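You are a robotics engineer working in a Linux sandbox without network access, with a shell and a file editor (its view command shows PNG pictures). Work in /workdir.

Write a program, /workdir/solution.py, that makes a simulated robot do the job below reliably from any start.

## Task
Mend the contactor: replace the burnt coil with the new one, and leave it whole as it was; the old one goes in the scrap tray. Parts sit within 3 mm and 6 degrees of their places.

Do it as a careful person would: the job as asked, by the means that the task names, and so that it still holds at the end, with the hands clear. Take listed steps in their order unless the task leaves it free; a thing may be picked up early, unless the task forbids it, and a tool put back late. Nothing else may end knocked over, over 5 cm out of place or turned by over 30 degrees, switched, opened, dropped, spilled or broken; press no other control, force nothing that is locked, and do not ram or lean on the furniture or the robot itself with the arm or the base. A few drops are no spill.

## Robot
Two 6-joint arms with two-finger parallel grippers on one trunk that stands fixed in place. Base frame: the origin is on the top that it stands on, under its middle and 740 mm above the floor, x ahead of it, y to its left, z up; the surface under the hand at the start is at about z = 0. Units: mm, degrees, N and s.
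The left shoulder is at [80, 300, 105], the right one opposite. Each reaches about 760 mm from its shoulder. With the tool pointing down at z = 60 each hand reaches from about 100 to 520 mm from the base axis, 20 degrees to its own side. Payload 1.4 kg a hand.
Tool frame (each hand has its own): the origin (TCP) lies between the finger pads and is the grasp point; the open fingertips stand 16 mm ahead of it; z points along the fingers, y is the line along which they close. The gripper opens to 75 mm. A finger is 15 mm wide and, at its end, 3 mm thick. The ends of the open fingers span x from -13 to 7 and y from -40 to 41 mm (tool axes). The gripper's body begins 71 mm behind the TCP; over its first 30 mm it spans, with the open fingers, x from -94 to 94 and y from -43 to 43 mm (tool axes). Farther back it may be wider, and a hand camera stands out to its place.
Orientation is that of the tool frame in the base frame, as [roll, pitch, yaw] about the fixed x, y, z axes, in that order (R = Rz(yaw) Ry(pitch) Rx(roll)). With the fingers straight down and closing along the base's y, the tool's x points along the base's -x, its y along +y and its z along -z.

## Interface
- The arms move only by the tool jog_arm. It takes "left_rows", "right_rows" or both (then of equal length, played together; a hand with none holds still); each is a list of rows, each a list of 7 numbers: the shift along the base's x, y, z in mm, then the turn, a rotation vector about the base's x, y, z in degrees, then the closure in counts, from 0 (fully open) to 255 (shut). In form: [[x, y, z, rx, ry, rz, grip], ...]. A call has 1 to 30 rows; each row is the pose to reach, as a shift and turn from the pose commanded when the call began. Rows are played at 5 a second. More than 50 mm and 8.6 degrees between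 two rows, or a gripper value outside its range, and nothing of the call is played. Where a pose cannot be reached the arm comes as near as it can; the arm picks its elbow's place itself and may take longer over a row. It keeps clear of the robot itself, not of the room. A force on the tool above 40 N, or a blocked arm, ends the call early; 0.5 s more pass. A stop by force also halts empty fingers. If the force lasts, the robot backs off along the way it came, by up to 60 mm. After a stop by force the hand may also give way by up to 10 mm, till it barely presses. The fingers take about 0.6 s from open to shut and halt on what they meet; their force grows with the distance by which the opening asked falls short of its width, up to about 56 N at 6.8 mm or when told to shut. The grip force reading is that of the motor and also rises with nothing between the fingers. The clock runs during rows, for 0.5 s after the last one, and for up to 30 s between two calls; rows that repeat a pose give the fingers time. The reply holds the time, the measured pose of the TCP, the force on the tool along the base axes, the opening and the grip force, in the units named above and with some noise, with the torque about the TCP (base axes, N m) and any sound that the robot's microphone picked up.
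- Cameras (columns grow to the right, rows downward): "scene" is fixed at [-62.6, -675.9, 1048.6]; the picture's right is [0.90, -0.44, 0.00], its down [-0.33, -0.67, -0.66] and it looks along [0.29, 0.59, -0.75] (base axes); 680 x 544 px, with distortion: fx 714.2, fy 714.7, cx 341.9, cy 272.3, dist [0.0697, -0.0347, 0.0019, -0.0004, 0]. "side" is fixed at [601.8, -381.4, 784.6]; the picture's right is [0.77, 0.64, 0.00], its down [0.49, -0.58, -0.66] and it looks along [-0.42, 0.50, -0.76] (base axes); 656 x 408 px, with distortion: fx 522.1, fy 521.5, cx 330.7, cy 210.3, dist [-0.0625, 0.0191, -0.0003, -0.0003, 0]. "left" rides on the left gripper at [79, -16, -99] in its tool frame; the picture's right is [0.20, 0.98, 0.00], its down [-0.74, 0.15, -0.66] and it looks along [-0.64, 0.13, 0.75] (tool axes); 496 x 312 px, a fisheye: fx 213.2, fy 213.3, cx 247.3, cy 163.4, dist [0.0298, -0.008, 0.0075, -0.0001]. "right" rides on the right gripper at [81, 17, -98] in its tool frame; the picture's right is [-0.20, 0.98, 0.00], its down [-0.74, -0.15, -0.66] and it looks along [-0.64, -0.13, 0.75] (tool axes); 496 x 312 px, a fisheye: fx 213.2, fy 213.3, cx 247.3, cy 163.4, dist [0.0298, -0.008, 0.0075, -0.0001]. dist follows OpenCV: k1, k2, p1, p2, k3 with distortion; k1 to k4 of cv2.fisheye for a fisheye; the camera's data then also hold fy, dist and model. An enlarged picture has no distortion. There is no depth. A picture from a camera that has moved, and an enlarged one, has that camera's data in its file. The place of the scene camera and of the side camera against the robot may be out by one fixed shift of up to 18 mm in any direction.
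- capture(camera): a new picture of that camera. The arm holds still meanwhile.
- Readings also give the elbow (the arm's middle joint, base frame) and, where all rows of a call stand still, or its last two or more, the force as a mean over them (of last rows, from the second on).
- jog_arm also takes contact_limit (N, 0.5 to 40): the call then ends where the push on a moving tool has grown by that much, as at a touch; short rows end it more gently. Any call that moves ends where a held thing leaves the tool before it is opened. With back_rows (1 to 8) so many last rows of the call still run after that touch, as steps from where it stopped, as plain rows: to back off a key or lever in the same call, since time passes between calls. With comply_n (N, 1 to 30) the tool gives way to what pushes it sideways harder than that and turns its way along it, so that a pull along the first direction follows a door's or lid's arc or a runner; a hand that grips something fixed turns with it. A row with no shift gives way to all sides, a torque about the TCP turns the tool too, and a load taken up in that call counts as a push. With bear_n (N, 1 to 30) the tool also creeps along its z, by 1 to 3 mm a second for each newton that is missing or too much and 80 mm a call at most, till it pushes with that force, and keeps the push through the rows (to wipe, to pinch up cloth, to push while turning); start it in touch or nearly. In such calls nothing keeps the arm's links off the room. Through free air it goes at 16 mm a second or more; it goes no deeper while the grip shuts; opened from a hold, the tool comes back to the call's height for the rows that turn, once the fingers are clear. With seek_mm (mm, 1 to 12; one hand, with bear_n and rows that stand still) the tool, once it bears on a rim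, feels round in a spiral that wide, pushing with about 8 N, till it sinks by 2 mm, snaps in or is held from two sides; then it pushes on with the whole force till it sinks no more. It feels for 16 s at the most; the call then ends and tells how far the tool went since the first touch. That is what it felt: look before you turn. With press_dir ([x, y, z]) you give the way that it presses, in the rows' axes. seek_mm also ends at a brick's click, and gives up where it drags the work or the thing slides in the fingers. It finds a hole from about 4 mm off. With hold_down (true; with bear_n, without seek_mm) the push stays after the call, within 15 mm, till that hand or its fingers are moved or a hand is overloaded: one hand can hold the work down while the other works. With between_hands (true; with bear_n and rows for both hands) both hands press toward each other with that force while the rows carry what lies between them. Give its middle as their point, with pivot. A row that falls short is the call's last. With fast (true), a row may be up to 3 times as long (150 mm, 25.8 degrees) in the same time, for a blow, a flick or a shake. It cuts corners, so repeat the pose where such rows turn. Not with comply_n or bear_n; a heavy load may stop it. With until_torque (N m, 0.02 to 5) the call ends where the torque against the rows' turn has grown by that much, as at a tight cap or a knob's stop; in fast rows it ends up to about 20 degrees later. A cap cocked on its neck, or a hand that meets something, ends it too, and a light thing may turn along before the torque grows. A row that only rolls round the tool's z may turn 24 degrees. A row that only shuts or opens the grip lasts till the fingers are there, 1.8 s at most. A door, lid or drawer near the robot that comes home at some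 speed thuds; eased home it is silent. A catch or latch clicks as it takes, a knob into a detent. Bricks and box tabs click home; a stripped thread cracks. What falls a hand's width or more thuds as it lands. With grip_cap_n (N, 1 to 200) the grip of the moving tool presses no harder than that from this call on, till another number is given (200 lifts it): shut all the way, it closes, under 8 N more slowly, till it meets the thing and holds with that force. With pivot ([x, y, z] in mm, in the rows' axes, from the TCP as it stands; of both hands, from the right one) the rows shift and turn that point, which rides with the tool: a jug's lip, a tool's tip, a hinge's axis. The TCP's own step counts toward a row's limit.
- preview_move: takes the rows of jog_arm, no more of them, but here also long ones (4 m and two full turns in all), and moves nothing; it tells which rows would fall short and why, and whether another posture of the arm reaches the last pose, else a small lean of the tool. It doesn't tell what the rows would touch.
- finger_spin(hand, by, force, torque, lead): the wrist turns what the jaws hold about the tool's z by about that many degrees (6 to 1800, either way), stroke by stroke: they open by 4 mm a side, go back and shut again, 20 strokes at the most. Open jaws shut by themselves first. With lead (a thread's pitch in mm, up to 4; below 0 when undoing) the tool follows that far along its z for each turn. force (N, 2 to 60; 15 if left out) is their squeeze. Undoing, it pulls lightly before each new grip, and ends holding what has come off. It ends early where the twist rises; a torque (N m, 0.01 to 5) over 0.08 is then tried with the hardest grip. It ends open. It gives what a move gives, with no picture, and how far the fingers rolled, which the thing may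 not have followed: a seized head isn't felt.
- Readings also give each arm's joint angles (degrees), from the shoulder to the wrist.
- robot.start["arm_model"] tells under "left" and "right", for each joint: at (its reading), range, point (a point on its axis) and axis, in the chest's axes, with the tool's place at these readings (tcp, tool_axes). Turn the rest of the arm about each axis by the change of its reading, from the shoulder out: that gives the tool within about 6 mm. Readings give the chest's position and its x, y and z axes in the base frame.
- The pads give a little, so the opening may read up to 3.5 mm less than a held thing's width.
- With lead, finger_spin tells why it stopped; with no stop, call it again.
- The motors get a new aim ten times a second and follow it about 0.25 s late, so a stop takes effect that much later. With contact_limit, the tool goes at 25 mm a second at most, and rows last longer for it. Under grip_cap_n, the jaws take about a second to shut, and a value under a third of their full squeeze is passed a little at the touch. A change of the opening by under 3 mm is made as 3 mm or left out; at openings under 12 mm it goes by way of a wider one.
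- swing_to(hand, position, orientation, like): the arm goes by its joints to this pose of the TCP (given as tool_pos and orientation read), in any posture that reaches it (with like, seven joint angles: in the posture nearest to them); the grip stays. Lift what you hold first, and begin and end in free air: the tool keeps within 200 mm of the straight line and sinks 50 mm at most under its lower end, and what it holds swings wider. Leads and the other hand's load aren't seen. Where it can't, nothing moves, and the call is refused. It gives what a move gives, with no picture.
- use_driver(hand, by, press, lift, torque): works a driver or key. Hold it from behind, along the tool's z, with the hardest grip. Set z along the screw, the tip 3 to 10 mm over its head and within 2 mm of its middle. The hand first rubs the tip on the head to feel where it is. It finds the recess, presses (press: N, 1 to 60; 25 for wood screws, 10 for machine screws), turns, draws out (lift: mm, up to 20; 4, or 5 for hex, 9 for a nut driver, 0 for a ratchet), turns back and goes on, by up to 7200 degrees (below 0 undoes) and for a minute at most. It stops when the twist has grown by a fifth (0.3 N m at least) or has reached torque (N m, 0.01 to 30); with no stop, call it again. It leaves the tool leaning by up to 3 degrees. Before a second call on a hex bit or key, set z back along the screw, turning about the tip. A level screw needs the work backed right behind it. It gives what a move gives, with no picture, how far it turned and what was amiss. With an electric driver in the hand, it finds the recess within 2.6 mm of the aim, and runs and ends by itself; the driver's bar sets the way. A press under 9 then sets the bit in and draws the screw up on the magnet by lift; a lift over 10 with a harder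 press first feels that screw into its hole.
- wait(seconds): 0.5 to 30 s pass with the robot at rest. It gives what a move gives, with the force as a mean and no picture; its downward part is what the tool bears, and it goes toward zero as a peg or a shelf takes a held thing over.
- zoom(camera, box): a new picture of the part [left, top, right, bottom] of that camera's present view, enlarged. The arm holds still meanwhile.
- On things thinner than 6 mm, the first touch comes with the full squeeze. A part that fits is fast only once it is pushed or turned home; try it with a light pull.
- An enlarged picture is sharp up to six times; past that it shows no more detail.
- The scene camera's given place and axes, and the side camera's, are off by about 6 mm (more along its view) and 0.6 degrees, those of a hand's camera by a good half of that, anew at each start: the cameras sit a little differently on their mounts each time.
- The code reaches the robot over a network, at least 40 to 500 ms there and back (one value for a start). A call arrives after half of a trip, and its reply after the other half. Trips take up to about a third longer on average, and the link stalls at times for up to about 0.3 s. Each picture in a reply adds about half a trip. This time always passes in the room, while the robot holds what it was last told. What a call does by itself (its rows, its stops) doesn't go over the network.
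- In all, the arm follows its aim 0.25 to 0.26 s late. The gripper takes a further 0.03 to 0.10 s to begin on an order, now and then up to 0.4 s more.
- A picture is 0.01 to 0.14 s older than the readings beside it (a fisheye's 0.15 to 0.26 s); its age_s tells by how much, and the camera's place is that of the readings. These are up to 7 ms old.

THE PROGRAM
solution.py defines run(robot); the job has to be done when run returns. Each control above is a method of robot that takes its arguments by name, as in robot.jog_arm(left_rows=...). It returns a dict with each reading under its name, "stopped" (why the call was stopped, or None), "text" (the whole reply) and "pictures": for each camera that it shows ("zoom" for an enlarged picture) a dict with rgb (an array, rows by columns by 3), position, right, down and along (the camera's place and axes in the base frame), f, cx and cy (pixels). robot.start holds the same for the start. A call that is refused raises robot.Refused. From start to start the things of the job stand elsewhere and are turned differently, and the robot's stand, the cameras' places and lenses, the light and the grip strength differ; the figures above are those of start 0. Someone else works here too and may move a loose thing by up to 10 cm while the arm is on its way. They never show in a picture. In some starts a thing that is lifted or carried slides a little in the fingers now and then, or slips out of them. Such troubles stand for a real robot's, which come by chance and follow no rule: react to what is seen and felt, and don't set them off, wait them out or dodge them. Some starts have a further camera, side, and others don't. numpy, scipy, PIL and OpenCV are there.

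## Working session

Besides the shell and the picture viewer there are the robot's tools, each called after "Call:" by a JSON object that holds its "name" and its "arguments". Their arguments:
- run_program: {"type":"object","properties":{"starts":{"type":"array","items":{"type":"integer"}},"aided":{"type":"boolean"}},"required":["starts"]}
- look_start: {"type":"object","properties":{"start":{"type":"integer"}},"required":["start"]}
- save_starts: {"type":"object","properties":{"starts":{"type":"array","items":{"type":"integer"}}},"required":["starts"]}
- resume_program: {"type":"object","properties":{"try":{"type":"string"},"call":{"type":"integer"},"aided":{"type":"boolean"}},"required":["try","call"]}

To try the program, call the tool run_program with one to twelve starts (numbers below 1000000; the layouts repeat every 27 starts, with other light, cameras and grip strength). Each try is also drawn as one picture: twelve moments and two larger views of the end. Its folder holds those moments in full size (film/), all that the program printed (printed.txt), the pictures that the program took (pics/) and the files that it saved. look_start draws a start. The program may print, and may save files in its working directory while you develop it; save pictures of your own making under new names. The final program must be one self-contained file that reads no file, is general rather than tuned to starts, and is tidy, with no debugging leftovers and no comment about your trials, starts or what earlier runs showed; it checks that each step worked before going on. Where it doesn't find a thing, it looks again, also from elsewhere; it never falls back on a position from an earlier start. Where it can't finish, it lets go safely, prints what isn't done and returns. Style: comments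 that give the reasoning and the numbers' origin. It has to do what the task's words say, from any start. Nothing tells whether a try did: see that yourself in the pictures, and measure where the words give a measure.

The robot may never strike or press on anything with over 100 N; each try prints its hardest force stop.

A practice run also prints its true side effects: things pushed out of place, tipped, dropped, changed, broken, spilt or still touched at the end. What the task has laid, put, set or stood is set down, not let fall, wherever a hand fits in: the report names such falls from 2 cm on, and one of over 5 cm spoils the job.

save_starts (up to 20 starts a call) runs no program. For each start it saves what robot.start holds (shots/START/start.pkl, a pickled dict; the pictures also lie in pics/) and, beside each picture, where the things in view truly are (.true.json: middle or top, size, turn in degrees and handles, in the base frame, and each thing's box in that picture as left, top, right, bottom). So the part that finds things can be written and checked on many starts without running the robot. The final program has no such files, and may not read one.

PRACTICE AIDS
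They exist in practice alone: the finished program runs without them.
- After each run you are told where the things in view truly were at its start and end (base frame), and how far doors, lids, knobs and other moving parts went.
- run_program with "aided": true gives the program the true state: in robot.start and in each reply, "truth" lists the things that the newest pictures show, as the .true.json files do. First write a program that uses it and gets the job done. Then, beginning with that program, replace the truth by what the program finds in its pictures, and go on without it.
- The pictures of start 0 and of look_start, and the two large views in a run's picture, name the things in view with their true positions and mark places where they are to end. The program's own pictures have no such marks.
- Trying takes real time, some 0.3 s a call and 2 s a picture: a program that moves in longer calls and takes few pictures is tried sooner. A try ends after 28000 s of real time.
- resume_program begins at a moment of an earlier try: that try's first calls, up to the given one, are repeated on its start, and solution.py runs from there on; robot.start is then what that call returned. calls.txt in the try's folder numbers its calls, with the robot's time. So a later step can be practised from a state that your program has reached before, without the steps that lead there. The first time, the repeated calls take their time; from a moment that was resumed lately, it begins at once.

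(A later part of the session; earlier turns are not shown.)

```bash
cd /workdir && cat src/g_planner.py
```

```text
# ----------------------------------------------------------------------------------------------
# Planning: which hand, which grasp, where to set a part down, and the way there.
# ----------------------------------------------------------------------------------------------

FREE_AIR = 12  # mm between a hand, or its load, and anything else before it may leave its upright path
SPARE = 1.5  # mm and degrees that a plan keeps in reserve, as a part never sits in the fingers quite as planned
CRUISE = 48  # mm over the table in between: that clears the tray and the coils wherever they have been moved
SHOVE = 60  # mm by which a part that cannot be gripped is pushed: half of the gripper's width, and some to spare

# The upright path to a grasp: how far the hand must rise from it, empty and loaded, and how wide it can open.
Column = namedtuple("Column", "empty loaded opening")
# Where a part may go: poses, their costs, and a test of a pose's index that is too slow to make for all.
Goals = namedtuple("Goals", "place poses costs suits", defaults=[lambda k: True])


def hand_balls(side):
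    """Centres and radii of balls that fill the gripper's body, the camera on its stick and the wrist."""
    return np.array([(x, y, -77, 10) for x in range(-88, 3, 18) for y in (-38, -13, 13, 38)]
                    + [(x, y, -96, 20) for x in (-76, -44, -12) for y in (-26, 26)]
                    + [(30, -5 * side, -92, 12), (55, -11 * side, -95, 12), (79, -16 * side, -99, 20)]
                    + [(-44, 0, z, 45) for z in (-130, -170, -210, -250)], float)


class Planner:
    def __init__(self, bench, hands):
        self.bench, self.hands = bench, hands
        self.random = np.random.default_rng(0)
        self.mishaps = []  # where the tool was at each trouble since a part last got to its place

    def room(self, points, but=None):
        """Each point's distance from the table and the things."""
        return np.minimum(self.bench.clearance(points, but), points[..., 2])

    def body_room(self, hand, q):
        """For each posture, the least distance of hand and forearm from the things and the waiting arm."""
        balls = hand_balls(hand.side)
        forearm = carried(twist(hand.error[:6]) @ hand.arm.links(q)[2], np.linspace(*hand.arm.points[2:4], 6))
        centres = np.concatenate([carried(hand.tool_at(q), balls[:, :3]), forearm], axis=1)
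        # The waiting arm takes up two corners of the table: one for its foot and elbow, one for its hand.
        waiting = np.min([np.maximum(centres[..., 0] - x, y + hand.side * centres[..., 1])
                          for x, y in ((140, 200), (200, 335))], axis=0)
        return (np.minimum(self.room(centres), waiting) - np.r_[balls[:, 3], [50] * 6]).min(1)

    def strain(self, hand, tools, spare):
        """What these poses cost: nearness to a joint's limit, a stretched or folded elbow, a joint turned far."""
        q = hand.joints_for(tools)
        slack, elbow = hand.slack(q), q[..., 2]
        cost = (np.maximum(10 - slack, 0) / 3 + np.maximum(80 - elbow, 0) / 7 + np.maximum(elbow - 115, 0) / 5
                + np.maximum(q[..., 0] - 55, 0) / 8 + (q[..., 5] / 60) ** 2 + ((q[..., 4] - 90) / 40) ** 2)
        # The next plan should not be the one that has just failed: not within 40 mm and 20 degrees of it.
        for T in self.mishaps:
            apart = ((tools - T) ** 2 * (4, 4, 4, 40.0 ** -2)).sum((1, 2))
            cost += 8 * np.exp(-apart) + self.random.random(cost.shape)
        return np.where(slack > 1.5 + spare, cost, np.inf)

    def column(self, hand, part, T, grasp, width, spare):
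        """The Column for this grasp of the part at T; None where it is blocked or out of reach."""
        lifts = np.arange(0, 135, 5)
        tools = np.array([raised(T @ grasp, lift) for lift in lifts])
        tools = tools[:np.cumprod(np.isfinite(self.strain(hand, tools, spare))).sum()]
        if len(tools) < 3:
            return None
        was, part.T = part.T, T
        try:
            body = self.body_room(hand, hand.joints_for(tools))
            if body[0] < 2 + 2 * spare:
                return None
            shut, load = (self.room(carried(tools, points), part).min(1)
                          for points in (finger_points(round(width)), apply(inv(grasp), part.skin)))
            # 10 mm free on each side of the part, or less where something stands near.
            for opening in (round(min(width + gap, FULL_OPENING)) for gap in (20, 13, 8)):
                wide = self.room(carried(tools, finger_points(opening)), part).min(1)
                span = np.vstack([np.linspace((0, -opening / 2, 16), (0, opening / 2, 16), 9), finger_points(opening)])
                over = part.distance(carried(tools, span)).min(1)
                tops = [np.min(rooms, axis=0) >= FREE_AIR for rooms in ((body, wide, over), (body, shut, load))]
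                way = slice(0, max(top.argmax() for top in tops) + 1)
                if (all(top.any() for top in tops) and body[way].min() >= 2 + 2 * spare
                        and min(wide[way].min(), shut[way].min()) >= 0.8 + spare / 2):
                    return Column(*(lifts[top.argmax()] for top in tops), opening)
        finally:
            part.T = was
        return None

    @staticmethod
    def downward(part, T):
        """Indices of the grasps that come from above, within 55 degrees, and close about level."""
        tools = T @ part.grasps
        return np.flatnonzero((tools[:, 2, 2] < -0.57) & (np.abs(tools[:, 2, 1]) < 0.57))

    def spots(self, part):
        """Places of bare mat with room for the part and the fingers, and what each costs."""
        bench, radius = self.bench, size((part.shape.high - part.shape.low)[:2]) / 2
        bare = CELL * cv2.distanceTransform(np.pad(bench.bare, 1).astype(np.uint8), cv2.DIST_L2, 5)[1:-1, 1:-1]
        points = CELLS[::6, ::6][(bare[::6, ::6] > radius + 12) & (CELLS[::6, ::6, 0] < 520)]
        gap = bench.clearance(points + (0, 0, 4), but=part) - radius
        offset = apply(inv(bench.base.T), points)
        # Close by, but not crowded, and not where the camera hangs while a hand is in the contactor.
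        cost = (np.linalg.norm(offset, axis=1) / 60 + np.maximum(80 - gap, 0) / 12
                + 4 * ((np.abs(offset[:, 1]) < 90) & (offset[:, 0] > -220)) + np.maximum(offset[:, 0] - 30, 0) / 30)
        return points[gap > 25], cost[gap > 25]

    def goals(self, part, place, lies):
        """Goals for the part in its seat, or in one of these lies in the tray or on the table."""
        if place == "seat":
            turns = np.arange(0, 360, part.symmetry)
            # Even the round spring goes back as it was, where that is no trouble.
            return Goals(place, np.array([self.bench.seat(part) @ spin(0, 0, turn) for turn in turns]),
                         part.round * np.minimum(turns, 360 - turns) / 20)
        if place == "tray":
            points, costs = apply(self.bench.tray.T, [(x, 0, TRAY_FLOOR) for x in (0, 30, -30)]), np.array([0, 3, 3])
        else:
            points, costs = self.spots(part)
        headed = np.array([spin(0, 0, turn) @ lie for lie in lies for turn in range(0, 360, 30)])
        poses = np.tile(headed, (len(points), 1, 1))
        poses[:, :3, 3] += np.repeat(points, len(headed), axis=0)
        return Goals(place, poses, np.repeat(costs, len(headed)))

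    def destination(self, hand, part, grasp, width, goals, spare):
        """The cheapest of these goals that the hand reaches with this grasp, as (cost, pose, column), or None."""
        possible = np.flatnonzero(np.isfinite(goals.costs) & (goals.poses[:, 2] @ grasp[:, 2] < -0.57))
        if len(possible):
            costs = goals.costs[possible] + self.strain(hand, goals.poses[possible] @ grasp, spare)
            for k in np.argsort(costs)[:min(np.isfinite(costs).sum(), 30)]:
                T = goals.poses[possible[k]]
                column = goals.suits(possible[k]) and self.column(hand, part, T, grasp, width, spare)
                if column:
                    return costs[k] + (width + 20 - column.opening) / 4, T, column
        return None

    def stops(self, part, rests, onward, slanted=False):
        """Goals on the table, in these rests, from which one new grasp takes the part to the onward goals."""
        grips = [(hand, part.grasps[k], part.widths[k]) for hand in self.hands for rest in rests
                 for k in self.random.permutation(self.downward(part, rest))[:60 // len(rests)]]
        grips = [(hand, *grip) for hand, *grip in grips if self.destination(hand, part, *grip, onward, SPARE)]
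        pairs = [(lie, rest) for rest in rests for lie in (part.toppling(rest) if slanted else [rest])]
        released, settled = (self.goals(part, "table", lies) for lies in zip(*pairs))
        strains = np.array([self.strain(hand, settled.poses @ grasp, SPARE) for hand, grasp, _ in grips]
                           + [np.full(len(settled.poses), np.inf)])

        @lru_cache(maxsize=None)
        def suits(k):
            return any(self.column(grips[j][0], part, settled.poses[k], *grips[j][1:], SPARE)
                       for j in np.argsort(strains[:, k])[:6] if np.isfinite(strains[j, k]))
        return Goals("table", released.poses, released.costs + strains.min(0), suits)

    def stages(self, part, T, place):
        """Where a part that lies as in T may go next, best first: to its place, or to a stop on the way."""
        upright, lie = part.rests[:1], max(part.rests, key=lambda rest: rest[2, :3] @ T[2, :3])
        final = self.goals(part, place, upright)
        yield final
        if lean(T) < 45:
            if place != "table":
                yield self.stops(part, upright, final)
            return
        # A fallen part is stood up by quarter turns, after a stop that gives it the heading for that.
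        standing = self.goals(part, "table", upright + part.toppling(upright[0]))
        yield standing
        if place == "tray":
            yield self.goals(part, place, [lie])
        if lean(T) > 120:
            standing = self.stops(part, [rest for rest in part.rests if 60 < lean(rest) < 120], standing, slanted=True)
            yield standing
        yield self.stops(part, [lie], standing)

    def best_grip(self, part, place, spare):
        """The hand and grasp with which the part comes nearest to its place, as (hand, grasp, width, column)."""
        usable = self.downward(part, part.T)
        choices = [(cost + part.awkward[k], hand, part.grasps[k], part.widths[k]) for hand in self.hands
                   for k, cost in zip(usable, self.strain(hand, part.T @ part.grasps[usable], spare)) if cost < np.inf]
        choices.sort(key=lambda choice: choice[0])

        @lru_cache(maxsize=None)
        def column(k):
            return self.column(choices[k][1], part, part.T, *choices[k][2:], spare)
        for goals in self.stages(part, part.T, place) if any(map(column, range(len(choices)))) else ():
            found = []
            for k, (cost, hand, grasp, width) in enumerate(choices[:200]):
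                end = column(k) and self.destination(hand, part, grasp, width, goals, spare)
                if end:
                    found.append((cost + end[0] + (width + 20 - column(k).opening) / 4, k))
                if len(found) == 8:
                    break
            if found:
                k = min(found)[1]
                return *choices[k][1:], column(k)
        return None

    def taking(self, part, place, beside):
        """The best grip; failing that a tighter one, or one that only brings the part to a better spot.

        A part that is hemmed in is freed by moving one of those beside it. Returns the part with its grip.
        """
        moves = [(part, aim) for aim in dict.fromkeys((place, "table"))] + [(other, "table") for other in beside]
        for (which, aim), spare in product(moves, (SPARE, 0.3)):
            grip = self.best_grip(which, aim, spare)
            if grip:
                return which, *grip
        return None

    def ways_out(self, part):
        """Directions in which the part can slide towards a free spot; first those that bring it most room."""
        skin, (x, y, _), rooms = apply(part.T, part.skin), (self.spots(part)[0] - part.middle).T, {}
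        for turn in np.unique(np.round(np.degrees(np.arctan2(y, x)) / 15) % 24) * 15:
            way = apply(spin(0, 0, turn), (1, 0, 0))
            room = self.bench.clearance(skin + np.linspace(0, SHOVE * way, 11)[:, None], part).min(1)
            if room.min() > min(room[0], 3) - 2:
                rooms[tuple(way)] = min(room[-1], 40) - size(part.middle + SHOVE * way - self.bench.base.middle) / 10
        return np.array(sorted(rooms, key=rooms.get, reverse=True))

    def shoving(self, part):
        """How to push the part out into the open, as (hand, pose behind it, rise over that, shift), or None.

        The fingertips push towards its middle, so that it does not spin, and as low as they can: over the
        table, over the contactor's plate or, though that may tip it, over the tray's rim.
        """
        fingers, lifts = finger_points(NARROW), np.arange(0, 135, 5)
        slants = [aimed((0, 0, 0), pitch, yaw) @ spin(roll, 0, 0) @ shift(0, 0, -fingers[:, 2].max())
                  for pitch, yaw, roll in product((0, 15, 30, 45), range(-120, 121, 30), (0, 25, -25))]
        slants = np.array([raised(T, -apply(T, fingers)[:, 2].min()) for T in slants])

        def room(hand, tools, but=None):
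            tips, body = self.room(carried(tools, fingers), but).min(1), self.body_room(hand, hand.joints_for(tools))
            return np.where(np.isfinite(self.strain(hand, tools, SPARE)), np.minimum(tips, body), 0)
        heights = [height for height in (7, 15, 40) if height < part.heights.max() - 4]
        for height, way, back, hand in product(heights, self.ways_out(part), (15, 25), self.hands):
            behind = part.middle - np.outer(np.arange(80), way)
            start = behind[(part.distance(behind) > back).argmax()]
            starts, push = shift(*start[:2], height) @ slants, shift(*(SHOVE + back - 8) * way)
            costs = self.strain(hand, starts, SPARE) + self.strain(hand, push @ starts, SPARE)
            for start in starts[np.argsort(costs)[:np.isfinite(costs).sum()]]:
                if room(hand, start[None])[0] > 3 and room(hand, line(start, push @ start), part).min() > 3:
                    over = room(hand, np.array([raised(start, lift) for lift in lifts]))
                    top = (over >= FREE_AIR).argmax()
                    if top and over[:top].min() > 3:
                        return hand, start, lifts[top], push
        return None

    def leaving(self, hand, place):
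        """Where the hand takes its load, as (place, pose, column)."""
        part = hand.load
        stages = [self.stages(part, hand.tool @ hand.hold, aim) for aim in dict.fromkeys((place, "table"))]
        # One that has turned too far in the fingers for all that is laid down in any way.
        for goals in chain(*stages, [self.goals(part, "table", part.rests)]):
            end = self.destination(hand, part, inv(hand.hold), hand.width, goals, 0)
            if end:
                return goals.place, *end[1:]
        raise Trouble(f"there is no place for the {part.name}")

    def lacking(self, hand):
        """How far a hand must still rise to be in free air, give or take what its readings are off by."""
        lifts = np.arange(0, 135, 3)
        room = self.room(carried(np.array([raised(hand.tool, lift) for lift in lifts]), hand.skin)).min(1)
        return lifts[(room > FREE_AIR - 4).argmax()]

    def route(self, hand, goal):
        """Joint angles along a free way to these; with less room to spare only where there is no other."""
        points = hand.skin

        def measure(q):
            tools = hand.tool_at(q)
            X = carried(tools, points)
            return tools[:, :3, 3], np.minimum(self.room(X).min(1), self.body_room(hand, q)), X[..., 2].min(1)
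        ends = np.array([hand.q, goal])
        ends_at, ends_room, ends_low = measure(ends)
        for comfort in (1, 0.5, 0):
            def free(q):
                """Away from both ends the way keeps 25 mm of room, as the arm cuts corners, and its height."""
                at, room, low = measure(q)
                away = comfort * np.linalg.norm(at[:, None] - ends_at, axis=2)
                aside = comfort * np.linalg.norm((at[:, None] - ends_at)[..., :2], axis=2)
                least_room = np.minimum((np.minimum(ends_room, FREE_AIR) - 2 + away / 5).min(1), 10 + 15 * comfort)
                least_low = np.minimum((ends_low - 3 + aside).min(1), comfort * np.clip(ends_low[1] - 3, CRUISE, 100))
                return (room >= least_room) & (low >= least_low)
            path = self.search(hand, ends, free)
            if path is not None:
                return path
        raise Trouble("no free way")

    @staticmethod
    def search(hand, ends, free):
        """A short and low path between two postures, or None.

        Postures above and beside the direct way are the nodes of a graph. Its shortest path is checked,
        and blocked legs are struck out till one is free.
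        """
        def leg(a, b):
            """1.5 degrees of a joint move the tool by about 10 mm."""
            return np.linspace(a, b, int(np.abs(b - a).max() / 1.5) + 2)[1:]
        if free(leg(*ends)).all():
            return leg(*ends)
        direct = hand.tool_at(np.linspace(*ends, 7))
        rises = np.array([0, 20, 40, 60, 80, 105, 135, 170, 220])
        heights = np.r_[direct[:, 2, 3].min() + rises, direct[[0, -1], 2, 3] + 15]
        offsets = [(0, 0), (60, 0), (-60, 0), (0, 60), (0, -60), (-60, 100 * hand.side)]
        tools = np.array([shift(x, y, z - T[2, 3]) @ T for T in direct for z in heights for x, y in offsets])
        q = hand.within_limits(np.vstack([ends, hand.joints_for(tools)]), 2)
        nodes = np.vstack([ends, q[free(q)]])
        at = hand.tool_at(nodes)[:, :3, 3]
        length = np.linalg.norm(at[:, None] - at, axis=2) + np.linalg.norm(nodes[:, None] - nodes, axis=2)
        # What is carried high falls far if it slips. Legs join neighbours only, so that most of them are free.
        cost = 10 + length * (1 + (at[:, None, 2] + at[:, 2]) / 300)
        cost[length > 60 + length[0, 1] / 4] = np.inf
        checked = set()
        for _ in range(200):
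            towards_goal, way = dijkstra(cost, indices=1, return_predecessors=True)[1], [0]
            if towards_goal[0] < 0:
                break
            while way[-1] != 1:
                way.append(towards_goal[way[-1]])
            for a, b in set(zip(way, way[1:])) - checked:
                if free(leg(nodes[a], nodes[b])).all():
                    checked.add((a, b))
                else:
                    cost[a, b] = cost[b, a] = np.inf
            if checked.issuperset(zip(way, way[1:])):
                return np.vstack([leg(nodes[a], nodes[b]) for a, b in zip(way, way[1:])])
        return None
```

```bash
cd /workdir && cat src/f_bench.py
```

```text
# ----------------------------------------------------------------------------------------------
# The bench: what stands where, and how things are found on it.
# ----------------------------------------------------------------------------------------------

CELL = 4  # mm; the chart of the table covers what the hands can reach and the leaflet behind it
CELLS = np.stack(np.meshgrid(np.arange(70, 760, CELL), np.arange(-620, 620, CELL), [0.0], indexing="ij"), -1)[:, :, 0]
FIXED = (0.05, 0.05, 0.05, 0.02, 0.02, 0.02)  # freedom of the bolted base, in mm and degrees
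SEATED = (1.5, 1.5, 1.5, 2, 2, 3)
STANDING = (4, 4, 0.7, 0.7, 0.7, 5)
LOOSE = (200, 200, 0.5, 0.3, 0.3, 90)  # anywhere on the table: it tells the hand its height and tilt, but no more
ASKEW = (200, 200, 50, 90, 90, 90)
PAD = np.array([-4.0, 0, 6])  # the middle of the pads' outer part, in the tool's frame


class Thing:
    """Something on the table. Unless it is known, its pose T is only a guess; in a hand it has none."""

    def __init__(self, name, shape, T=None, bulk=None):
        self.name, self.shape, self.T, self.known = name, shape, T, T is not None
        self.bulk = bulk or [solid for solid in shape.solids if np.ptp(solid.points, axis=0).min() > 1]
        self.rests = [shift(-shape.middle[0], -shape.middle[1], 0)]  # how it may lie, its middle over the origin
        self.radius = size(shape.high - shape.low) / 2

    def put_at(self, T, known=True):
        self.T, self.known = T, known

    def distance(self, points):
        """No more than each point's distance from the thing, and negative inside it."""
        local = self.T[:3, :3].T @ points.reshape(-1, 3).T - (self.T[:3, 3] @ self.T[:3, :3])[:, None]
        gap = np.maximum(self.shape.low[:, None] - local, local - self.shape.high[:, None]).max(0)
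        near = gap < 70
        if near.any():
            close = local[:, near].T
            gap[near] = np.min([solid.distance(close) for solid in self.bulk], axis=0)
        return gap.reshape(points.shape[:-1])

    @property
    def middle(self):
        return apply(self.T, self.shape.middle)

    @property
    def heights(self):
        return apply(self.T, self.shape.hull)[:, 2]

    def grounded(self, turn):
        """The pose with this orientation that touches the table, its middle over the origin."""
        T = pose(turn[:3, :3]) @ shift(*-self.shape.middle)
        return raised(T, -apply(T, self.shape.hull)[:, 2].min())


# A way to hold a part: the line that the fingers close along, as a turn about its z (and a roll towards that),
# the part's width there, and the pads' height on it.
Hold = namedtuple("Hold", "turn width height cost roll", defaults=[0, 0])


class Part(Thing):
    """A loose part.

    seat is the height of its foot in the contactor, and entry how far above that it meets its guides.
    It is best gripped with the hand pitched forward by pitch. It is as good as before when turned by symmetry.
    """

    def __init__(self, name, shape, seat, entry, holds, pitch, force=60, symmetry=180):
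        hull = Solid(shape.hull, MAT, outlined=False)
        super().__init__(name, shape, bulk=[hull])
        self.seat, self.entry, self.force, self.symmetry = seat, entry, force, symmetry
        self.round = not shape.solids
        ways = []
        for hold, back, tilt in product(holds, (0, 180), range(-180, 180, 5)):
            grasp = raised(spin(hold.roll, 0, 0) @ aimed((0, 0, 0), tilt, hold.turn + back) @ shift(*-PAD), hold.height)
            fingers = apply(grasp, finger_points(hold.width + 1))
            if all(solid.distance(fingers).min() > -0.5 for solid in shape.solids):
                ways.append((grasp, hold.width, hold.cost + abs(tilt - pitch) / 10))
        self.grasps, self.widths, self.awkward = map(np.array, zip(*ways))
        steps = [np.linspace(a, b, int((b - a) / 10) + 2) for a, b in zip(shape.low, shape.high)]
        grid = np.stack(np.meshgrid(*steps), -1).reshape(-1, 3)
        self.skin = np.vstack([shape.hull, grid[(hull.distance(grid) < 1) & (hull.distance(grid) > -6)]])
        # It can lie on each face of its hull that its middle stands well over. The spring's two ends are alike.
        for normal in hull.planes[np.argsort(-np.abs(hull.planes[:, :3]).max(1)), :3]:
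            turn = Rotation.align_vectors([(0, 0, -1), (1, 0.3, 0)], [normal, (1, 0.3, 0.1)], weights=[1e6, 1])[0]
            lie = self.grounded(turn.as_matrix())
            corners = apply(lie, shape.hull)
            steady = ConvexHull(corners[corners[:, 2] < 0.2, :2]).equations[:, 2].max() < -0.8
            new = all(rest[2, :3] @ lie[2, :3] < 0.9 for rest in self.rests) and not (self.round and lean(lie) > 176)
            if steady and new:
                self.rests.append(lie)

    def like(self, T, other):
        """The pose T, turned about the part's axis to the other's heading as far as that leaves the part the same."""
        turn = heading(inv(T) @ other)
        return T @ spin(0, 0, turn if self.round else self.symmetry * round(turn / self.symmetry))

    def turn_over(self):
        """Takes it to lie end for end, in the same place."""
        middle = self.shape.middle
        self.T = self.T @ shift(*middle) @ spin(180, 0, 0) @ shift(*-middle)

    def toppling(self, lie):
        """Slants from which it drops onto this lie when let go: 0.65 of the way to where it would fall over."""
        corners = apply(lie, self.shape.hull)
        foot, height = corners[corners[:, 2] < 0.1], apply(lie, self.shape.middle)[2]
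        ways = [v / size(v) for v in np.vstack([lie[:3, :3].T, -lie[:3, :3].T]) * (1, 1, 0) if size(v) > 0.8]
        return [self.grounded(spin(*0.65 * np.degrees(np.arctan2((foot @ v).max(), height)) * np.cross(UP, v)) @ lie)
                for v in ways]


def unlike(seen, colour):
    """0 for pixels of this colour, 1 for clearly different ones. Shade counts for little, hue for much."""
    shade = np.log((seen.sum(-1) + 30) / (np.sum(colour, -1) + 30))
    return 1 - np.exp(-((hue(seen) - hue(np.asarray(colour, float))) ** 2).sum(-1) / 0.07 ** 2 - (shade / 0.9) ** 2)


def patches(mask, least=4):
    """The connected patches of a mask of the chart that are so many cells wide, each as the points of its cells."""
    wide = cv2.morphologyEx(mask.astype(np.uint8), cv2.MORPH_OPEN, np.ones((least, least)))
    count, labels = cv2.connectedComponents(wide)
    return [CELLS[labels == k] for k in range(1, count)]


def box_about(centre, radius, height):
    return np.array([(centre[0] + radius * np.cos(a), centre[1] + radius * np.sin(a), z)
                     for a in np.radians(np.arange(0, 360, 45)) for z in (0, height)])


class Bench:
    def __init__(self):
        # Entries: the core's top is 26 mm over the coil's seat, the coil's ring 3 mm high, the carrier's
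        # middle leg 14 mm long and the cover's guide walls 40 mm high. The pads' heights keep the fingertips
        # over the base's rim and the coil's ring. The wrist can only lift the cover clear when pitched by
        # 20 degrees or more. The costly holds are for a part that has fallen over. A harder squeeze than
        # 20 N can shoot the round spring out of the fingers.
        coil = [Hold(0, 46, 19.5), Hold(90, 38, 19.5)]
        spring = [Hold(turn, 30, 17) for turn in range(0, 180, 15)] + [Hold(0, 20, 10, cost=10, roll=90)]
        self.old = Part("burnt coil", OLD_COIL, 20, 26, coil, 20)
        self.new = Part("new coil", NEW_COIL, 20, 26, coil, 20)
        self.spring = Part("spring", SPRING, 48, 3, spring, 15, force=20, symmetry=15)
        self.carrier = Part("carrier", CARRIER, 54, 14, [Hold(0, 40, 31), Hold(90, 62, 14, cost=5)], 15, symmetry=360)
        self.cover = Part("cover", COVER, 24, 40, [Hold(0, 56, 55), Hold(90, 45, 80, cost=5)], 20, symmetry=360)
        self.parts = [self.old, self.new, self.spring, self.carrier, self.cover]
        self.base, self.tray = Thing("base", BASE), Thing("scrap tray", TRAY)
        # The chart gives the leaflet's place to about 8 mm, so it gets that much more room.
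        self.leaflet = Thing("leaflet", Shape([Solid(LEAFLET.hull * (1.08, 1.04, 1.02), WHITE, False)]))
        self.stand = Thing("robot", STAND, np.eye(4))
        self.things = [self.base, self.tray, self.leaflet, self.stand, *self.parts]
        self.clutter = []  # whatever else stands on the table
        self.sights = []  # wide views, each with the hand's mat colour and what that hand had before its camera
        self.bare = np.zeros(CELLS.shape[:2], bool)
        self.marks = None  # the print on the cover's top, as first seen

    def seat(self, part):
        return self.base.T @ shift(0, 0, part.seat)

    def standing(self, but=None):
        return [thing for thing in self.things + self.clutter if thing.T is not None and thing is not but]

    def scene(self, but=None):
        return [(thing.shape, thing.T) for thing in self.things if thing.known and thing is not but]

    def clearance(self, points, but=None):
        return np.min([thing.distance(points) for thing in self.standing(but)], axis=0)

    # -- the chart

    def glance(self, hand):
        self.sights.append((hand.capture(), hand.mat, hand.in_front()))

    def colours(self, view, mat, height=0):
        """The colour that a view shows at each cell, in the light that makes the mat look as listed."""
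        X = apply(inv(view.T), CELLS + (0, 0, height))
        uv = view.pixels(X).astype(np.float32)
        return cv2.remap(view.smooth, uv[..., 0], uv[..., 1], cv2.INTER_LINEAR) * (MAT / mat), view.shows(X), X

    def yellow_patches(self, height):
        """Yellow things in the newest sight, as they would lie at this height."""
        seen, shown, _ = self.colours(*self.sights[-1][:2], height)
        red, green, blue = np.moveaxis(seen, -1, 0)
        yellow = shown & (green > 1.7 * blue + 10) & (np.abs(red / (green + 1) - 1.15) < 0.3)
        return patches(cv2.morphologyEx(yellow.astype(np.uint8), cv2.MORPH_CLOSE, np.ones((3, 3))), least=1)

    def judge(self, view, mat, in_front):
        """The cells that a sight shows as mat, those that no known thing comes near hiding, and its dark spots."""
        seen, shown, X = self.colours(view, mat)
        hidden = np.zeros_like(shown)
        scene = in_front + [(shape, inv(view.T) @ T) for shape, T in self.scene()]
        hidden[shown] = trace(scene, X[shown] / X[shown][:, 2:])[3] >= 0
        light = np.clip(seen.mean(-1), 0, 255).astype(np.uint8)
        like_mat = (np.linalg.norm(hue(seen) - hue(np.array(MAT)), axis=-1) < 0.04) & (light > 0.4 * np.mean(MAT))
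        clear = shown & (cv2.dilate(hidden.astype(np.uint8), np.ones((5, 5))) == 0)
        # Shadows are wide and soft, while the spring is a small dark spot of almost the mat's hue.
        return shown & ~hidden & like_mat, clear, clear & (light < 0.8 * cv2.medianBlur(light, 17))

    def chart(self):
        """Marks the bare mat. Returns the middles of the patches that neither it nor a known thing accounts for."""
        mat, clear, dark = np.sum([self.judge(*sight) for sight in self.sights], axis=0)
        self.bare = (mat > 0) & (dark <= 0.55 * clear)
        # A larger patch is the table's edge, and a farther one is out of the hands' way.
        found = [patch for patch in patches((clear > 0) & ~self.bare)
                 if np.ptp(patch, axis=0).max() < 260 and patch[:, 0].min() < 560]
        # What is not known is taken as 55 mm high, and as a little wider than it shows.
        lumps = [np.vstack([patch + corner for corner in box_about((0, 0), 10, 55)]) for patch in found]
        self.clutter = [Thing("something", Shape([Solid(lump, GREY, False)]), np.eye(4)) for lump in lumps]
        return [patch.mean(0) for patch in found]

    def strike_out(self, centre, radius):
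        self.bare &= np.linalg.norm(CELLS[..., :2] - centre[:2], axis=-1) > radius

    def still_bare(self, hand, centre, radius):
        """Whether the mat is free there, as far as the hand can see past its load."""
        mat, clear, _ = self.judge(hand.capture(), hand.mat, hand.in_front())
        return not patches(clear & ~mat & (np.linalg.norm(CELLS[..., :2] - centre[:2], axis=-1) < radius))

    def place_leaflet(self):
        """Its foot is a rectangle without bare mat inside and with much of it along the front and the ends."""
        best, middle = 0, np.array(self.bare.shape[::-1]) / 2
        depth, length = (int(side / CELL) for side in (LEAFLET.high - LEAFLET.low)[:2])
        for angle in range(-40, 41):
            M = cv2.getRotationMatrix2D(tuple(middle), -angle, 1)
            bare = cv2.warpAffine(self.bare.astype(np.float32), M, self.bare.shape[::-1])
            inner, outer = (cv2.boxFilter(bare, -1, (length + 2 * band, depth + 2 * band), normalize=False,
                                          borderType=cv2.BORDER_CONSTANT) for band in (0, 3))
            score = outer - 2 * inner
            if score.max() > best:
                row, column = np.unravel_index(score.argmax(), score.shape)
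                column, row = cv2.invertAffineTransform(M) @ (column, row, 1)
                best = score.max()
                self.leaflet.put_at(shift(*(CELLS[0, 0] + (CELL * row, CELL * column, 0))) @ spin(0, 0, angle))

    # -- single things

    def cover_turn(self, hand, T):
        """The half turn, or none, that puts the cover's pose T right; only its terminal marks tell the ends apart.

        Their picture matches the first one by about 0.95 the same way round, and by 0.77 the other way.
        """
        top = apply(T, np.stack(np.meshgrid(np.linspace(-22, 22, 111), np.linspace(-27, 27, 136), [89]), -1)[:, :, 0])
        view = hand.zoom(top.reshape(-1, 3))
        uv = view.pixels(apply(inv(view.T), top)).astype(np.float32)
        light = cv2.remap(view.smooth[..., 1], uv[..., 0], uv[..., 1], cv2.INTER_LINEAR) + 1
        ink = np.minimum(cv2.GaussianBlur(light, (0, 0), 1) / cv2.GaussianBlur(light, (0, 0), 5), 1)
        ink[:, 32:-32] = 1  # the window in the middle is the same either way
        if self.marks is None:
            self.marks = ink[4:-4, 4:-4]  # which leaves 1.6 mm to slide
        same, other = (cv2.matchTemplate(np.rot90(ink, k).copy(), self.marks, cv2.TM_CCOEFF_NORMED).max()
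                       for k in (0, 2))
        return spin(0, 0, 180 * (other > max(same + 0.05, 0.7)))

    def coil_reversed(self, hand):
        """Whether the new coil is seen to lie the other way round than it was fitted; its edges hardly tell.

        Only the flange with the ring has brass terminals. Their blue is 0.3 of their red, and the flange's 0.9.
        """
        view = hand.zoom(apply(self.new.T, NEW_COIL.hull))
        T = inv(view.T) @ self.new.T
        facing = -T[:3, 2] @ T[:3, 3] / size(T[:3, 3])  # above 0 where that flange is towards the camera
        X = apply(T, [(x, y, 28 * (facing > 0)) for x in (-2, 0, 2) for y in (-20.3, 20.3)])
        scene = hand.in_front() + [(shape, inv(view.T) @ place) for shape, place in self.scene(but=self.new)]
        uv = view.pixels(X[trace(scene, X / X[:, 2:])[0] > X[:, 2]])
        red, _, blue = view.smooth[tuple(np.rint(uv[view.inside(uv)]).astype(int).T[::-1])].T
        return abs(facing) > 0.35 and len(red) > 3 and (np.sum(blue < 0.6 * red) > 1) != (facing > 0)

    def measure(self, hand, view, thing, T, freedom, seen=None):
        """Fits a thing near the pose T.

        A wrong turn of the spring about its axis misplaces it by up to 3 mm and yet fits fairly. So twelve
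        are tried, and the present one has a start of eight edge points, which is about the scatter.
        """
        turns = [spin(0, 0, turn) for turn in range(0, 360 if thing is self.spring else 1, 30)]
        fits = [hand.measure(view, thing.shape, T @ turn, freedom, self.scene(but=thing),
                             None if seen is None else seen @ turn) for turn in turns]
        return max(fits, key=lambda fit: fit.closeness + 8 / (fit.count + 1) * (fit is fits[0]))

    def lies(self, thing, centre):
        """Lists of the ways in which a thing may lie near a point, likeliest first, each with its freedom."""
        def headed(rests, step):
            return [spin(0, 0, turn) @ rest for rest in rests for turn in range(0, 360, step)]
        yield headed(thing.rests[:1], 15), LOOSE
        if isinstance(thing, Part) and thing.T is not None:
            # It may have come down on the contactor, at any height and tilted a little.
            near = size((centre - self.base.middle)[:2]) < 150
            tilts = (0, 0), (20, 0), (-20, 0), (0, 20), (0, -20)
            slants = [spin(x, y, z) @ thing.T for x, y in tilts for z in (-25, 0, 25)]
            yield [raised(thing.grounded(T), z) for T in slants for z in range(0, 101 if near else 1, 16)], ASKEW
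            yield headed(thing.rests[1:], 20), ASKEW
            if near:
                yield [raised(T, z) for T in headed(thing.rests, 30) for z in (20, 42, 64)], ASKEW

    def can_lie(self, thing, T):
        """Whether a thing could stay in this pose, give or take 10 mm. The leaflet's drawings fit only in mid-air."""
        if not isinstance(thing, Part):
            return True
        skin = apply(T, thing.skin)
        if skin[:, 2].min() < -10 or self.leaflet.distance(skin).min() < -20:
            return False
        gaps = [other.distance(skin) for other in self.things if other.T is not None and other is not thing]
        props = skin[np.min(gaps, axis=0) < 10] - apply(T, thing.shape.middle)
        # Off the table, what it touches must lie on all sides of its middle.
        return skin[:, 2].min() < 10 or len(props) > 0 and (props @ box_about((0, 0), 1, 0).T).max(0).min() > -5

    def recognise(self, hand, thing, centre, reach, lists):
        """Looks for a thing within reach of a point, in these lies. Returns a fit, or None.

        Its picture in each lie is slid over a close view; the best few matches are then fitted.
        """
        n, others = 124, self.scene(but=thing)
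        top = max(thing.shape.high[2], 0 if thing.T is None else thing.heights.max())
        view = hand.zoom(box_about(centre, reach + 0.7 * thing.radius, top))
        seen = cv2.resize(view.smooth, (n, n), interpolation=cv2.INTER_AREA) * (MAT / hand.mat)
        grid = np.stack(np.meshgrid(np.arange(n), np.arange(n)), -1).reshape(-1, 2)
        uv = (grid + 0.5) * view.rgb.shape[1::-1] / n - 0.5
        rays = view.rays(uv)
        depth, behind, _, _ = trace([(shape, inv(view.T) @ T) for shape, T in others] + hand.in_front(), rays)
        # For each pixel: how high up the known thing is that it shows, and how ill that explains its colour.
        cover = view.T[2, 3] + np.minimum(depth, 1e4) * np.minimum(rays @ view.T[2, :3], -1e-3)
        unexplained = unlike(seen, behind.reshape(n, n, 3))

        @lru_cache(maxsize=None)
        def gain(colour, height):
            """What each pixel gains by this colour; 0.2 is allowed for the perspective, which changes as it slides."""
            return ((unexplained - unlike(seen, colour) + 0.2) * (cover.reshape(n, n) < height)).astype(np.float32)

        def match(lie):
            middle = np.r_[centre[:2], apply(lie, thing.shape.middle)[2]]
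            anchor = np.abs(uv - view.pixels(apply(inv(view.T), middle))).sum(1).argmin()
            places = view.on_level(uv, middle[2])
            _, colours, _, hit = trace([(thing.shape, inv(view.T) @ shift(*centre[:2], 0) @ lie)], rays)
            score = np.zeros((n, n))
            for colour in map(tuple, np.unique(colours[hit == 0], axis=0)):
                mask = ((colours == colour).all(1) & (hit == 0)).reshape(n, n).astype(np.float32)
                score += cv2.filter2D(gain(WIRES if colour == STEEL else colour, round(middle[2]) + 8), -1, mask,
                                      anchor=(int(anchor % n), int(anchor // n)), borderType=cv2.BORDER_CONSTANT)
            score = np.where(np.linalg.norm(places - middle, axis=1) < reach, score.ravel(), 0)
            return score.max() * (score.max() > 0.1 * (hit == 0).sum()), shift(*places[score.argmax(), :2], 0) @ lie

        def candidates():
            # A part that has slid down into the contactor shows too little to be matched, so its way is tried first.
            if isinstance(thing, Part) and thing.T is not None and size((thing.middle - self.base.T[:3, 3])[:2]) < 40:
                yield [raised(thing.like(self.seat(thing), thing.T), z) for z in range(0, thing.entry + 4, 4)], SEATED
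            for lies, freedom in lists:
                matches = sorted(map(match, lies), key=lambda found: -found[0])[:8 if freedom is ASKEW else 4]
                yield [T for score, T in matches if score > 0], freedom
        # The carrier's iron mirrors the mat, which hides a quarter of its edges when it lies on its side or back.
        best, needed = None, SURE - 0.05 * (thing is self.carrier)
        for places, freedom in candidates():
            fits = [hand.measure(view, thing.shape, T, freedom, others) for T in places]
            fit = max((fit for fit in fits if self.can_lie(thing, fit.place)), key=lambda fit: fit.merit, default=None)
            if fit and fit.quality > GOOD:
                close = hand.zoom(apply(hand.camera @ fit.T, thing.shape.hull))
                for _ in range(2):
                    fit = self.measure(hand, close, thing, fit.place, freedom, seen=fit.T)
                if fit.quality > needed and self.can_lie(thing, fit.place) and fit.beats(best):
                    best = fit
            if best and best.quality > CERTAIN:
                break
        return best
```

```bash
cd /workdir && sed -n 268,285p src/h_job.py; cat t83.py; cat rq.py; cat dev2.py; ls runs/042_start150 runs/042_start172
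```

```text
                centres += [other.middle * (1, 1, 0) for other in (bench.base, bench.tray) if other.known]
            centres.sort(key=lambda centre: size(centre - (bench.base if thing.T is None else thing).middle))
            # What has not been handled yet stands upright; the rest may have fallen over.
            modes = (False,) if thing.T is None else (False, True)
            if any(self.seek(thing, centre, 55, views, thorough) for thorough in modes for centre in centres):
                bench.chart()
                return
        bench.sights.clear()
        raise Trouble(f"the {thing.name} was not found")

    # -- taking and putting

    def is_in(self, part, place):
        """Whether the part, as last seen, is in this place."""
        bench = self.bench
        if not part.known or place == "tray" and bench.tray.T is None:
            return False
        if place == "seat":
from dev2 import *
import time
d=sys.argv[1]
rb=Replay(d,until=int(sys.argv[2]));j=Job(rb)
try: j.run()
except End: print('ended at',N[0])
b=j.bench
for t in b.standing(): print(t.name,t.known,untwist(t.T).round())
pickle.dump(([(t.T,t.known) for t in b.things],b.bare,b.clutter,[(h.error,h.arm.limits,h.mount) for h in j.hands]),open(f'v/state{d[-3:]}.pkl','wb'))
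"""python3 rq.py run shape calls... : cached replay; crops round the fitted shape"""
import sys;from dev2 import *
def fits(d):
    f=d+'/fits.pkl'
    if not os.path.exists(f):
        KEEP[0]=True;rb=Replay(d);j=Job(rb)
        try: j.run()
        except End: print('ended at',N[0],'of',len(rb.calls))
        pickle.dump(FITS,open(f,'wb'))
    return pickle.load(open(f,'rb'))
def crop(f,S=480,plain=False,m=1.35):
    v=f['view'];uv=v.pixels(apply(f['T'],f['shape'].hull));c=(uv.min(0)+uv.max(0))/2;r=max(np.ptp(uv,axis=0))/2*m
    sc=S/(2*r);im=cv2.warpAffine(v.rgb[:,:,::-1],np.array([[sc,0,S/2-sc*c[0]],[0,sc,S/2-sc*c[1]]]),(S,S),flags=cv2.INTER_CUBIC)
    if not plain:
        for u in Edges(v,f['shape'],f['T'],f['others']).uv: cv2.circle(im,tuple(np.rint((u-c)*sc+S/2).astype(int)),1,(0,255,0),-1)
    cv2.putText(im,f"{f['call']} {f['name']} {f['q']:.2f}",(4,16),0,.55,(0,0,255),2);return im
if __name__=='__main__':
    F=fits(sys.argv[1]);ims=[]
    for c in sys.argv[3:]:
        G=[f for f in F if f['call']==int(c.rstrip('p')) and f['name']==sys.argv[2]]
        if G: ims.append(crop(max(G,key=lambda f:f['q']),plain=c[-1]=='p',m=1.9 if sys.argv[2]=='SPRING' else 1.3))
    mont(ims,'v/a.png',3)
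import sys,pickle,time,os,glob;sys.path.insert(0,'/workdir')
import lib
from lib import *
from dv import draw,mont,load,plot
np.set_printoptions(precision=2,suppress=True,linewidth=220)
LIMIT=[1000,2000];LOG=[None];N=[0];CALLS=[];FITS=[];T0=[0]
def log(*a):
    if LOG[0]: print(f'[{N[0]}]',*a,file=LOG[0],flush=True)
NAMES={id(getattr(lib,n)):n for n in 'BASE COVER CARRIER NEW_COIL OLD_COIL SPRING TRAY WHOLE'.split()}
def lean_reply(r):
    r=dict(r);r['pictures']={k:{a:b for a,b in p.items() if a!='rgb'} for k,p in r.get('pictures',{}).items()};return r
class Spy:
    def __init__(s,rb):
        s.rb,s.start,s.Refused=rb,rb.start,rb.Refused;LOG[0]=open('log.txt','w');s.t0=time.time()
    def __getattr__(s,name):
        f=getattr(s.rb,name)
        def g(**k):
            if N[0]>LIMIT[0] or time.time()-s.t0>LIMIT[1]: raise End()
            try: r=f(**k)
            except s.Refused as e: log('!! REFUSED',name,e,str(k)[:300]);raise
            N[0]+=1;CALLS.append((name,k,lean_reply(r)));T0[0]=r.get('time',T0[0])
            extra=[l for l in r['text'].split('\n') if 'sound' in l or 'hear' in l]
            if r['stopped'] or extra: log(f'!! {name}',r['stopped'],extra)
            return r
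        return g
    def dump(s): pickle.dump((lean_reply(s.start),CALLS),open('calls.pkl','wb'))
class End(BaseException): pass
class Replay:
    class Refused(Exception): pass
    def __init__(s,d,until=10**9,out=None):
        s.start,s.calls=pickle.load(open(d+'/calls.pkl','rb'));s.until=until;N[0]=0;LOG[0]=out;FITS.clear()
        rd=lambda f:cv2.imread(f)[:,:,::-1].copy()
        for c,p in s.start['pictures'].items(): p['rgb']=rd(f'{d}/pics/000_{c}.png')
        s.files=[f for f in sorted(glob.glob(d+'/pics/*.png'),key=lambda f:int(os.path.basename(f).split('_')[0])) if '/000_' not in f];s.rd=rd
    def __getattr__(s,name):
        def g(**k):
            if N[0]>=min(len(s.calls),s.until) or s.calls[N[0]][0]!=name: raise End()
            r=lean_reply(s.calls[N[0]][2]);N[0]+=1
            for p in r['pictures'].values(): p['rgb']=s.rd(s.files.pop(0))
            return r
        return g
KEEP=[False]
_fit=Fit.__init__
def fit(self,view,shape,guess,spread,others=(),about=np.eye(4),wide=1):
    _fit(self,view,shape,guess,spread,others,about,wide)
    n=NAMES.get(id(shape),'fingers')
    log(f'    fit {n} q={self.quality:.2f} n={self.count} f={view.f:.0f} d={untwist(inv(guess)@self.T).round(1)}')
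    if KEEP[0]: FITS.append(dict(call=N[0],name=n,view=view,shape=shape,guess=guess,T=self.T,q=self.quality,spread=spread,about=about,wide=wide,others=others))
Fit.__init__=fit
def show(f,scale=1,guess=False):
    im=draw(f['view'],[(f['shape'],f['guess' if guess else 'T'])],scale,f['others'])
    cv2.putText(im,f"{f['call']} {f['name']} {f['q']:.2f}",(4,16),0,.55,(0,0,255),2);return im
def chartpic(b,name=None):
    im=np.zeros(b.bare.shape+(3,),np.uint8);im[b.bare]=(180,120,60)
    for t in b.standing():
        m=t.distance(CELLS+(0,0,max(2,t.T[2,3]+1)))<0
        im[m]=im[m]//2+np.array((0,0,120) if t.name=='something' else (0,120,0),np.uint8)
    im=cv2.resize(im[::-1,::-1],None,fx=2,fy=2,interpolation=cv2.INTER_NEAREST)
    if name: cv2.imwrite(name,im)
    return im
def wrap(cls,name,after=None):
    f=getattr(cls,name)
    def g(self,*a,**k):
        d=' '.join(getattr(x,'name',x) if hasattr(x,'name') or isinstance(x,str) else '' for x in a)
        if not after: log(f'> {name} {d} t={T0[0]}')
        try: r=f(self,*a,**k)
        except Trouble as e:
            if not getattr(e,'seen',0): e.seen=1;log(f'!! TROUBLE in {name}: {e}')
            raise
        if after: log(after(self,r,*a,**k))
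        return r
    setattr(cls,name,g)
for n in 'shove take put find insert set_down press recover survey steer unload pick_out tip_in'.split(): wrap(Job,n)
def _st(h,r,goal,pace=0,free=0): return f'  straight {h.name[0]} to {goal[:3,3].round(1)} short {r.round(1)} F {h.force} w {h.width}'
wrap(Hand,'straight',_st);wrap(Hand,'nudge',lambda h,r,g,p:f'  nudge z {g[2,3]:.1f} short {between(h.tool,g).round(1)} F {h.force} fr {h.friction[:,1:3].ravel().round(1)}')
wrap(Hand,'lower',lambda h,r,most,push=0:f'  lower {most:.1f} held={r} z {(h.tool@h.hold)[2,3]:.1f} F {h.force}')
wrap(Hand,'bear',lambda h,r,f:f'  bear {f.round(1)} z {h.tool[2,3]:.1f} lean {lean(h.tool@h.hold):.1f} F {h.force} M {h.reply[h.name+"_ft_torque"]}')
wrap(Hand,'feel_round',lambda h,r:f'  feel z {(h.tool@h.hold)[2,3]:.1f}')
wrap(Hand,'shut',lambda h,r,f:f'  shut w {h.width}')
wrap(Planner,'shoving',lambda p,r,part:r and f'  shoving {r[0].name} q={r[0].joints_for(r[1]).round()} at {r[1][:3,3].round()} rise {r[2]} by {r[3][:3,3].round()}')
wrap(Planner,'taking',lambda p,r,part,place,beside:r and f'  taking {r[1].name} {r[0].name} q={r[1].joints_for(r[0].T@r[2]).round()} grasp={untwist(r[2]@spin(0,180,0)).round()} w={r[3]} {tuple(map(int,r[4]))}')
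wrap(Planner,'leaving',lambda p,r,h,place:f'  leaving {r[0]} {untwist(r[1]).round()} q={h.joints_for(r[1]@inv(h.hold)).round()} hold={untwist(inv(h.hold)@spin(0,180,0)).round(1)}')
wrap(Planner,'route',lambda p,r,h,q:f'  route {h.name} n={len(r)} top={h.tool_at(r)[:,2,3].max():.0f}')
_is=Job.is_in
def is_in(self,part,place):
    r=_is(self,part,place)
    if place=='seat' and part.known and N[0]!=getattr(part,'ln',0) and not setattr(part,'ln',N[0]) and size(part.T[:2,3]-self.bench.base.T[:2,3])<20: log(f'  in seat {part.name} {r}',untwist(inv(part.like(self.bench.seat(part),part.T))@part.T).round(1))
    return r
Job.is_in=is_in
_gb=lib.gap_between
def gb(*a):
    r=_gb(*a);log(f'    gap {r[0]:.2f} {r[1]:.2f}');return r
lib.gap_between=gb
wrap(Hand,'rise',lambda h,r,z:f'  rise to {z:.1f} got {h.tool[2,3]:.1f} slack {h.slack(h.q):.1f}')
wrap(Planner,'lacking',lambda p,r,h:f'  lacking {r}')
wrap(Job,'carry',lambda j,r,h,q:f'  carry {r}')

_cr=Bench.coil_reversed
def cr(self,hand):
    z=hand.zoom;keep=[]
    hand.zoom=lambda p:keep.append(z(p)) or keep[0]
    r=_cr(self,hand);del hand.zoom
    view=keep[0];T=inv(view.T)@self.new.T;facing=-T[:3,2]@T[:3,3]/size(T[:3,3])
    X=apply(T,[(x,y,28*(facing>0)) for x in (-2,0,2) for y in (-20.3,20.3)])
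    scene=hand.in_front()+[(shape,inv(view.T)@place) for shape,place in self.scene(but=self.new)]
    uv=view.pixels(X[trace(scene,X/X[:,2:])[0]>X[:,2]])
    red,_,blue=view.smooth[tuple(np.rint(uv[view.inside(uv)]).astype(int).T[::-1])].T
    log(f'  reversed {r} facing {facing:.2f} ratio {(blue/(red+1)).round(2)}');return r
Bench.coil_reversed=cr
wrap(Hand,'pull_out',lambda h,r,z:f'  pull_out {r}')
runs/042_start150:
calls.pkl
calls.txt
film
film.png
log.txt
pics
printed.txt
solution.py

runs/042_start172:
calls.pkl
calls.txt
film
film.png
log.txt
pics
printed.txt
solution.py
```

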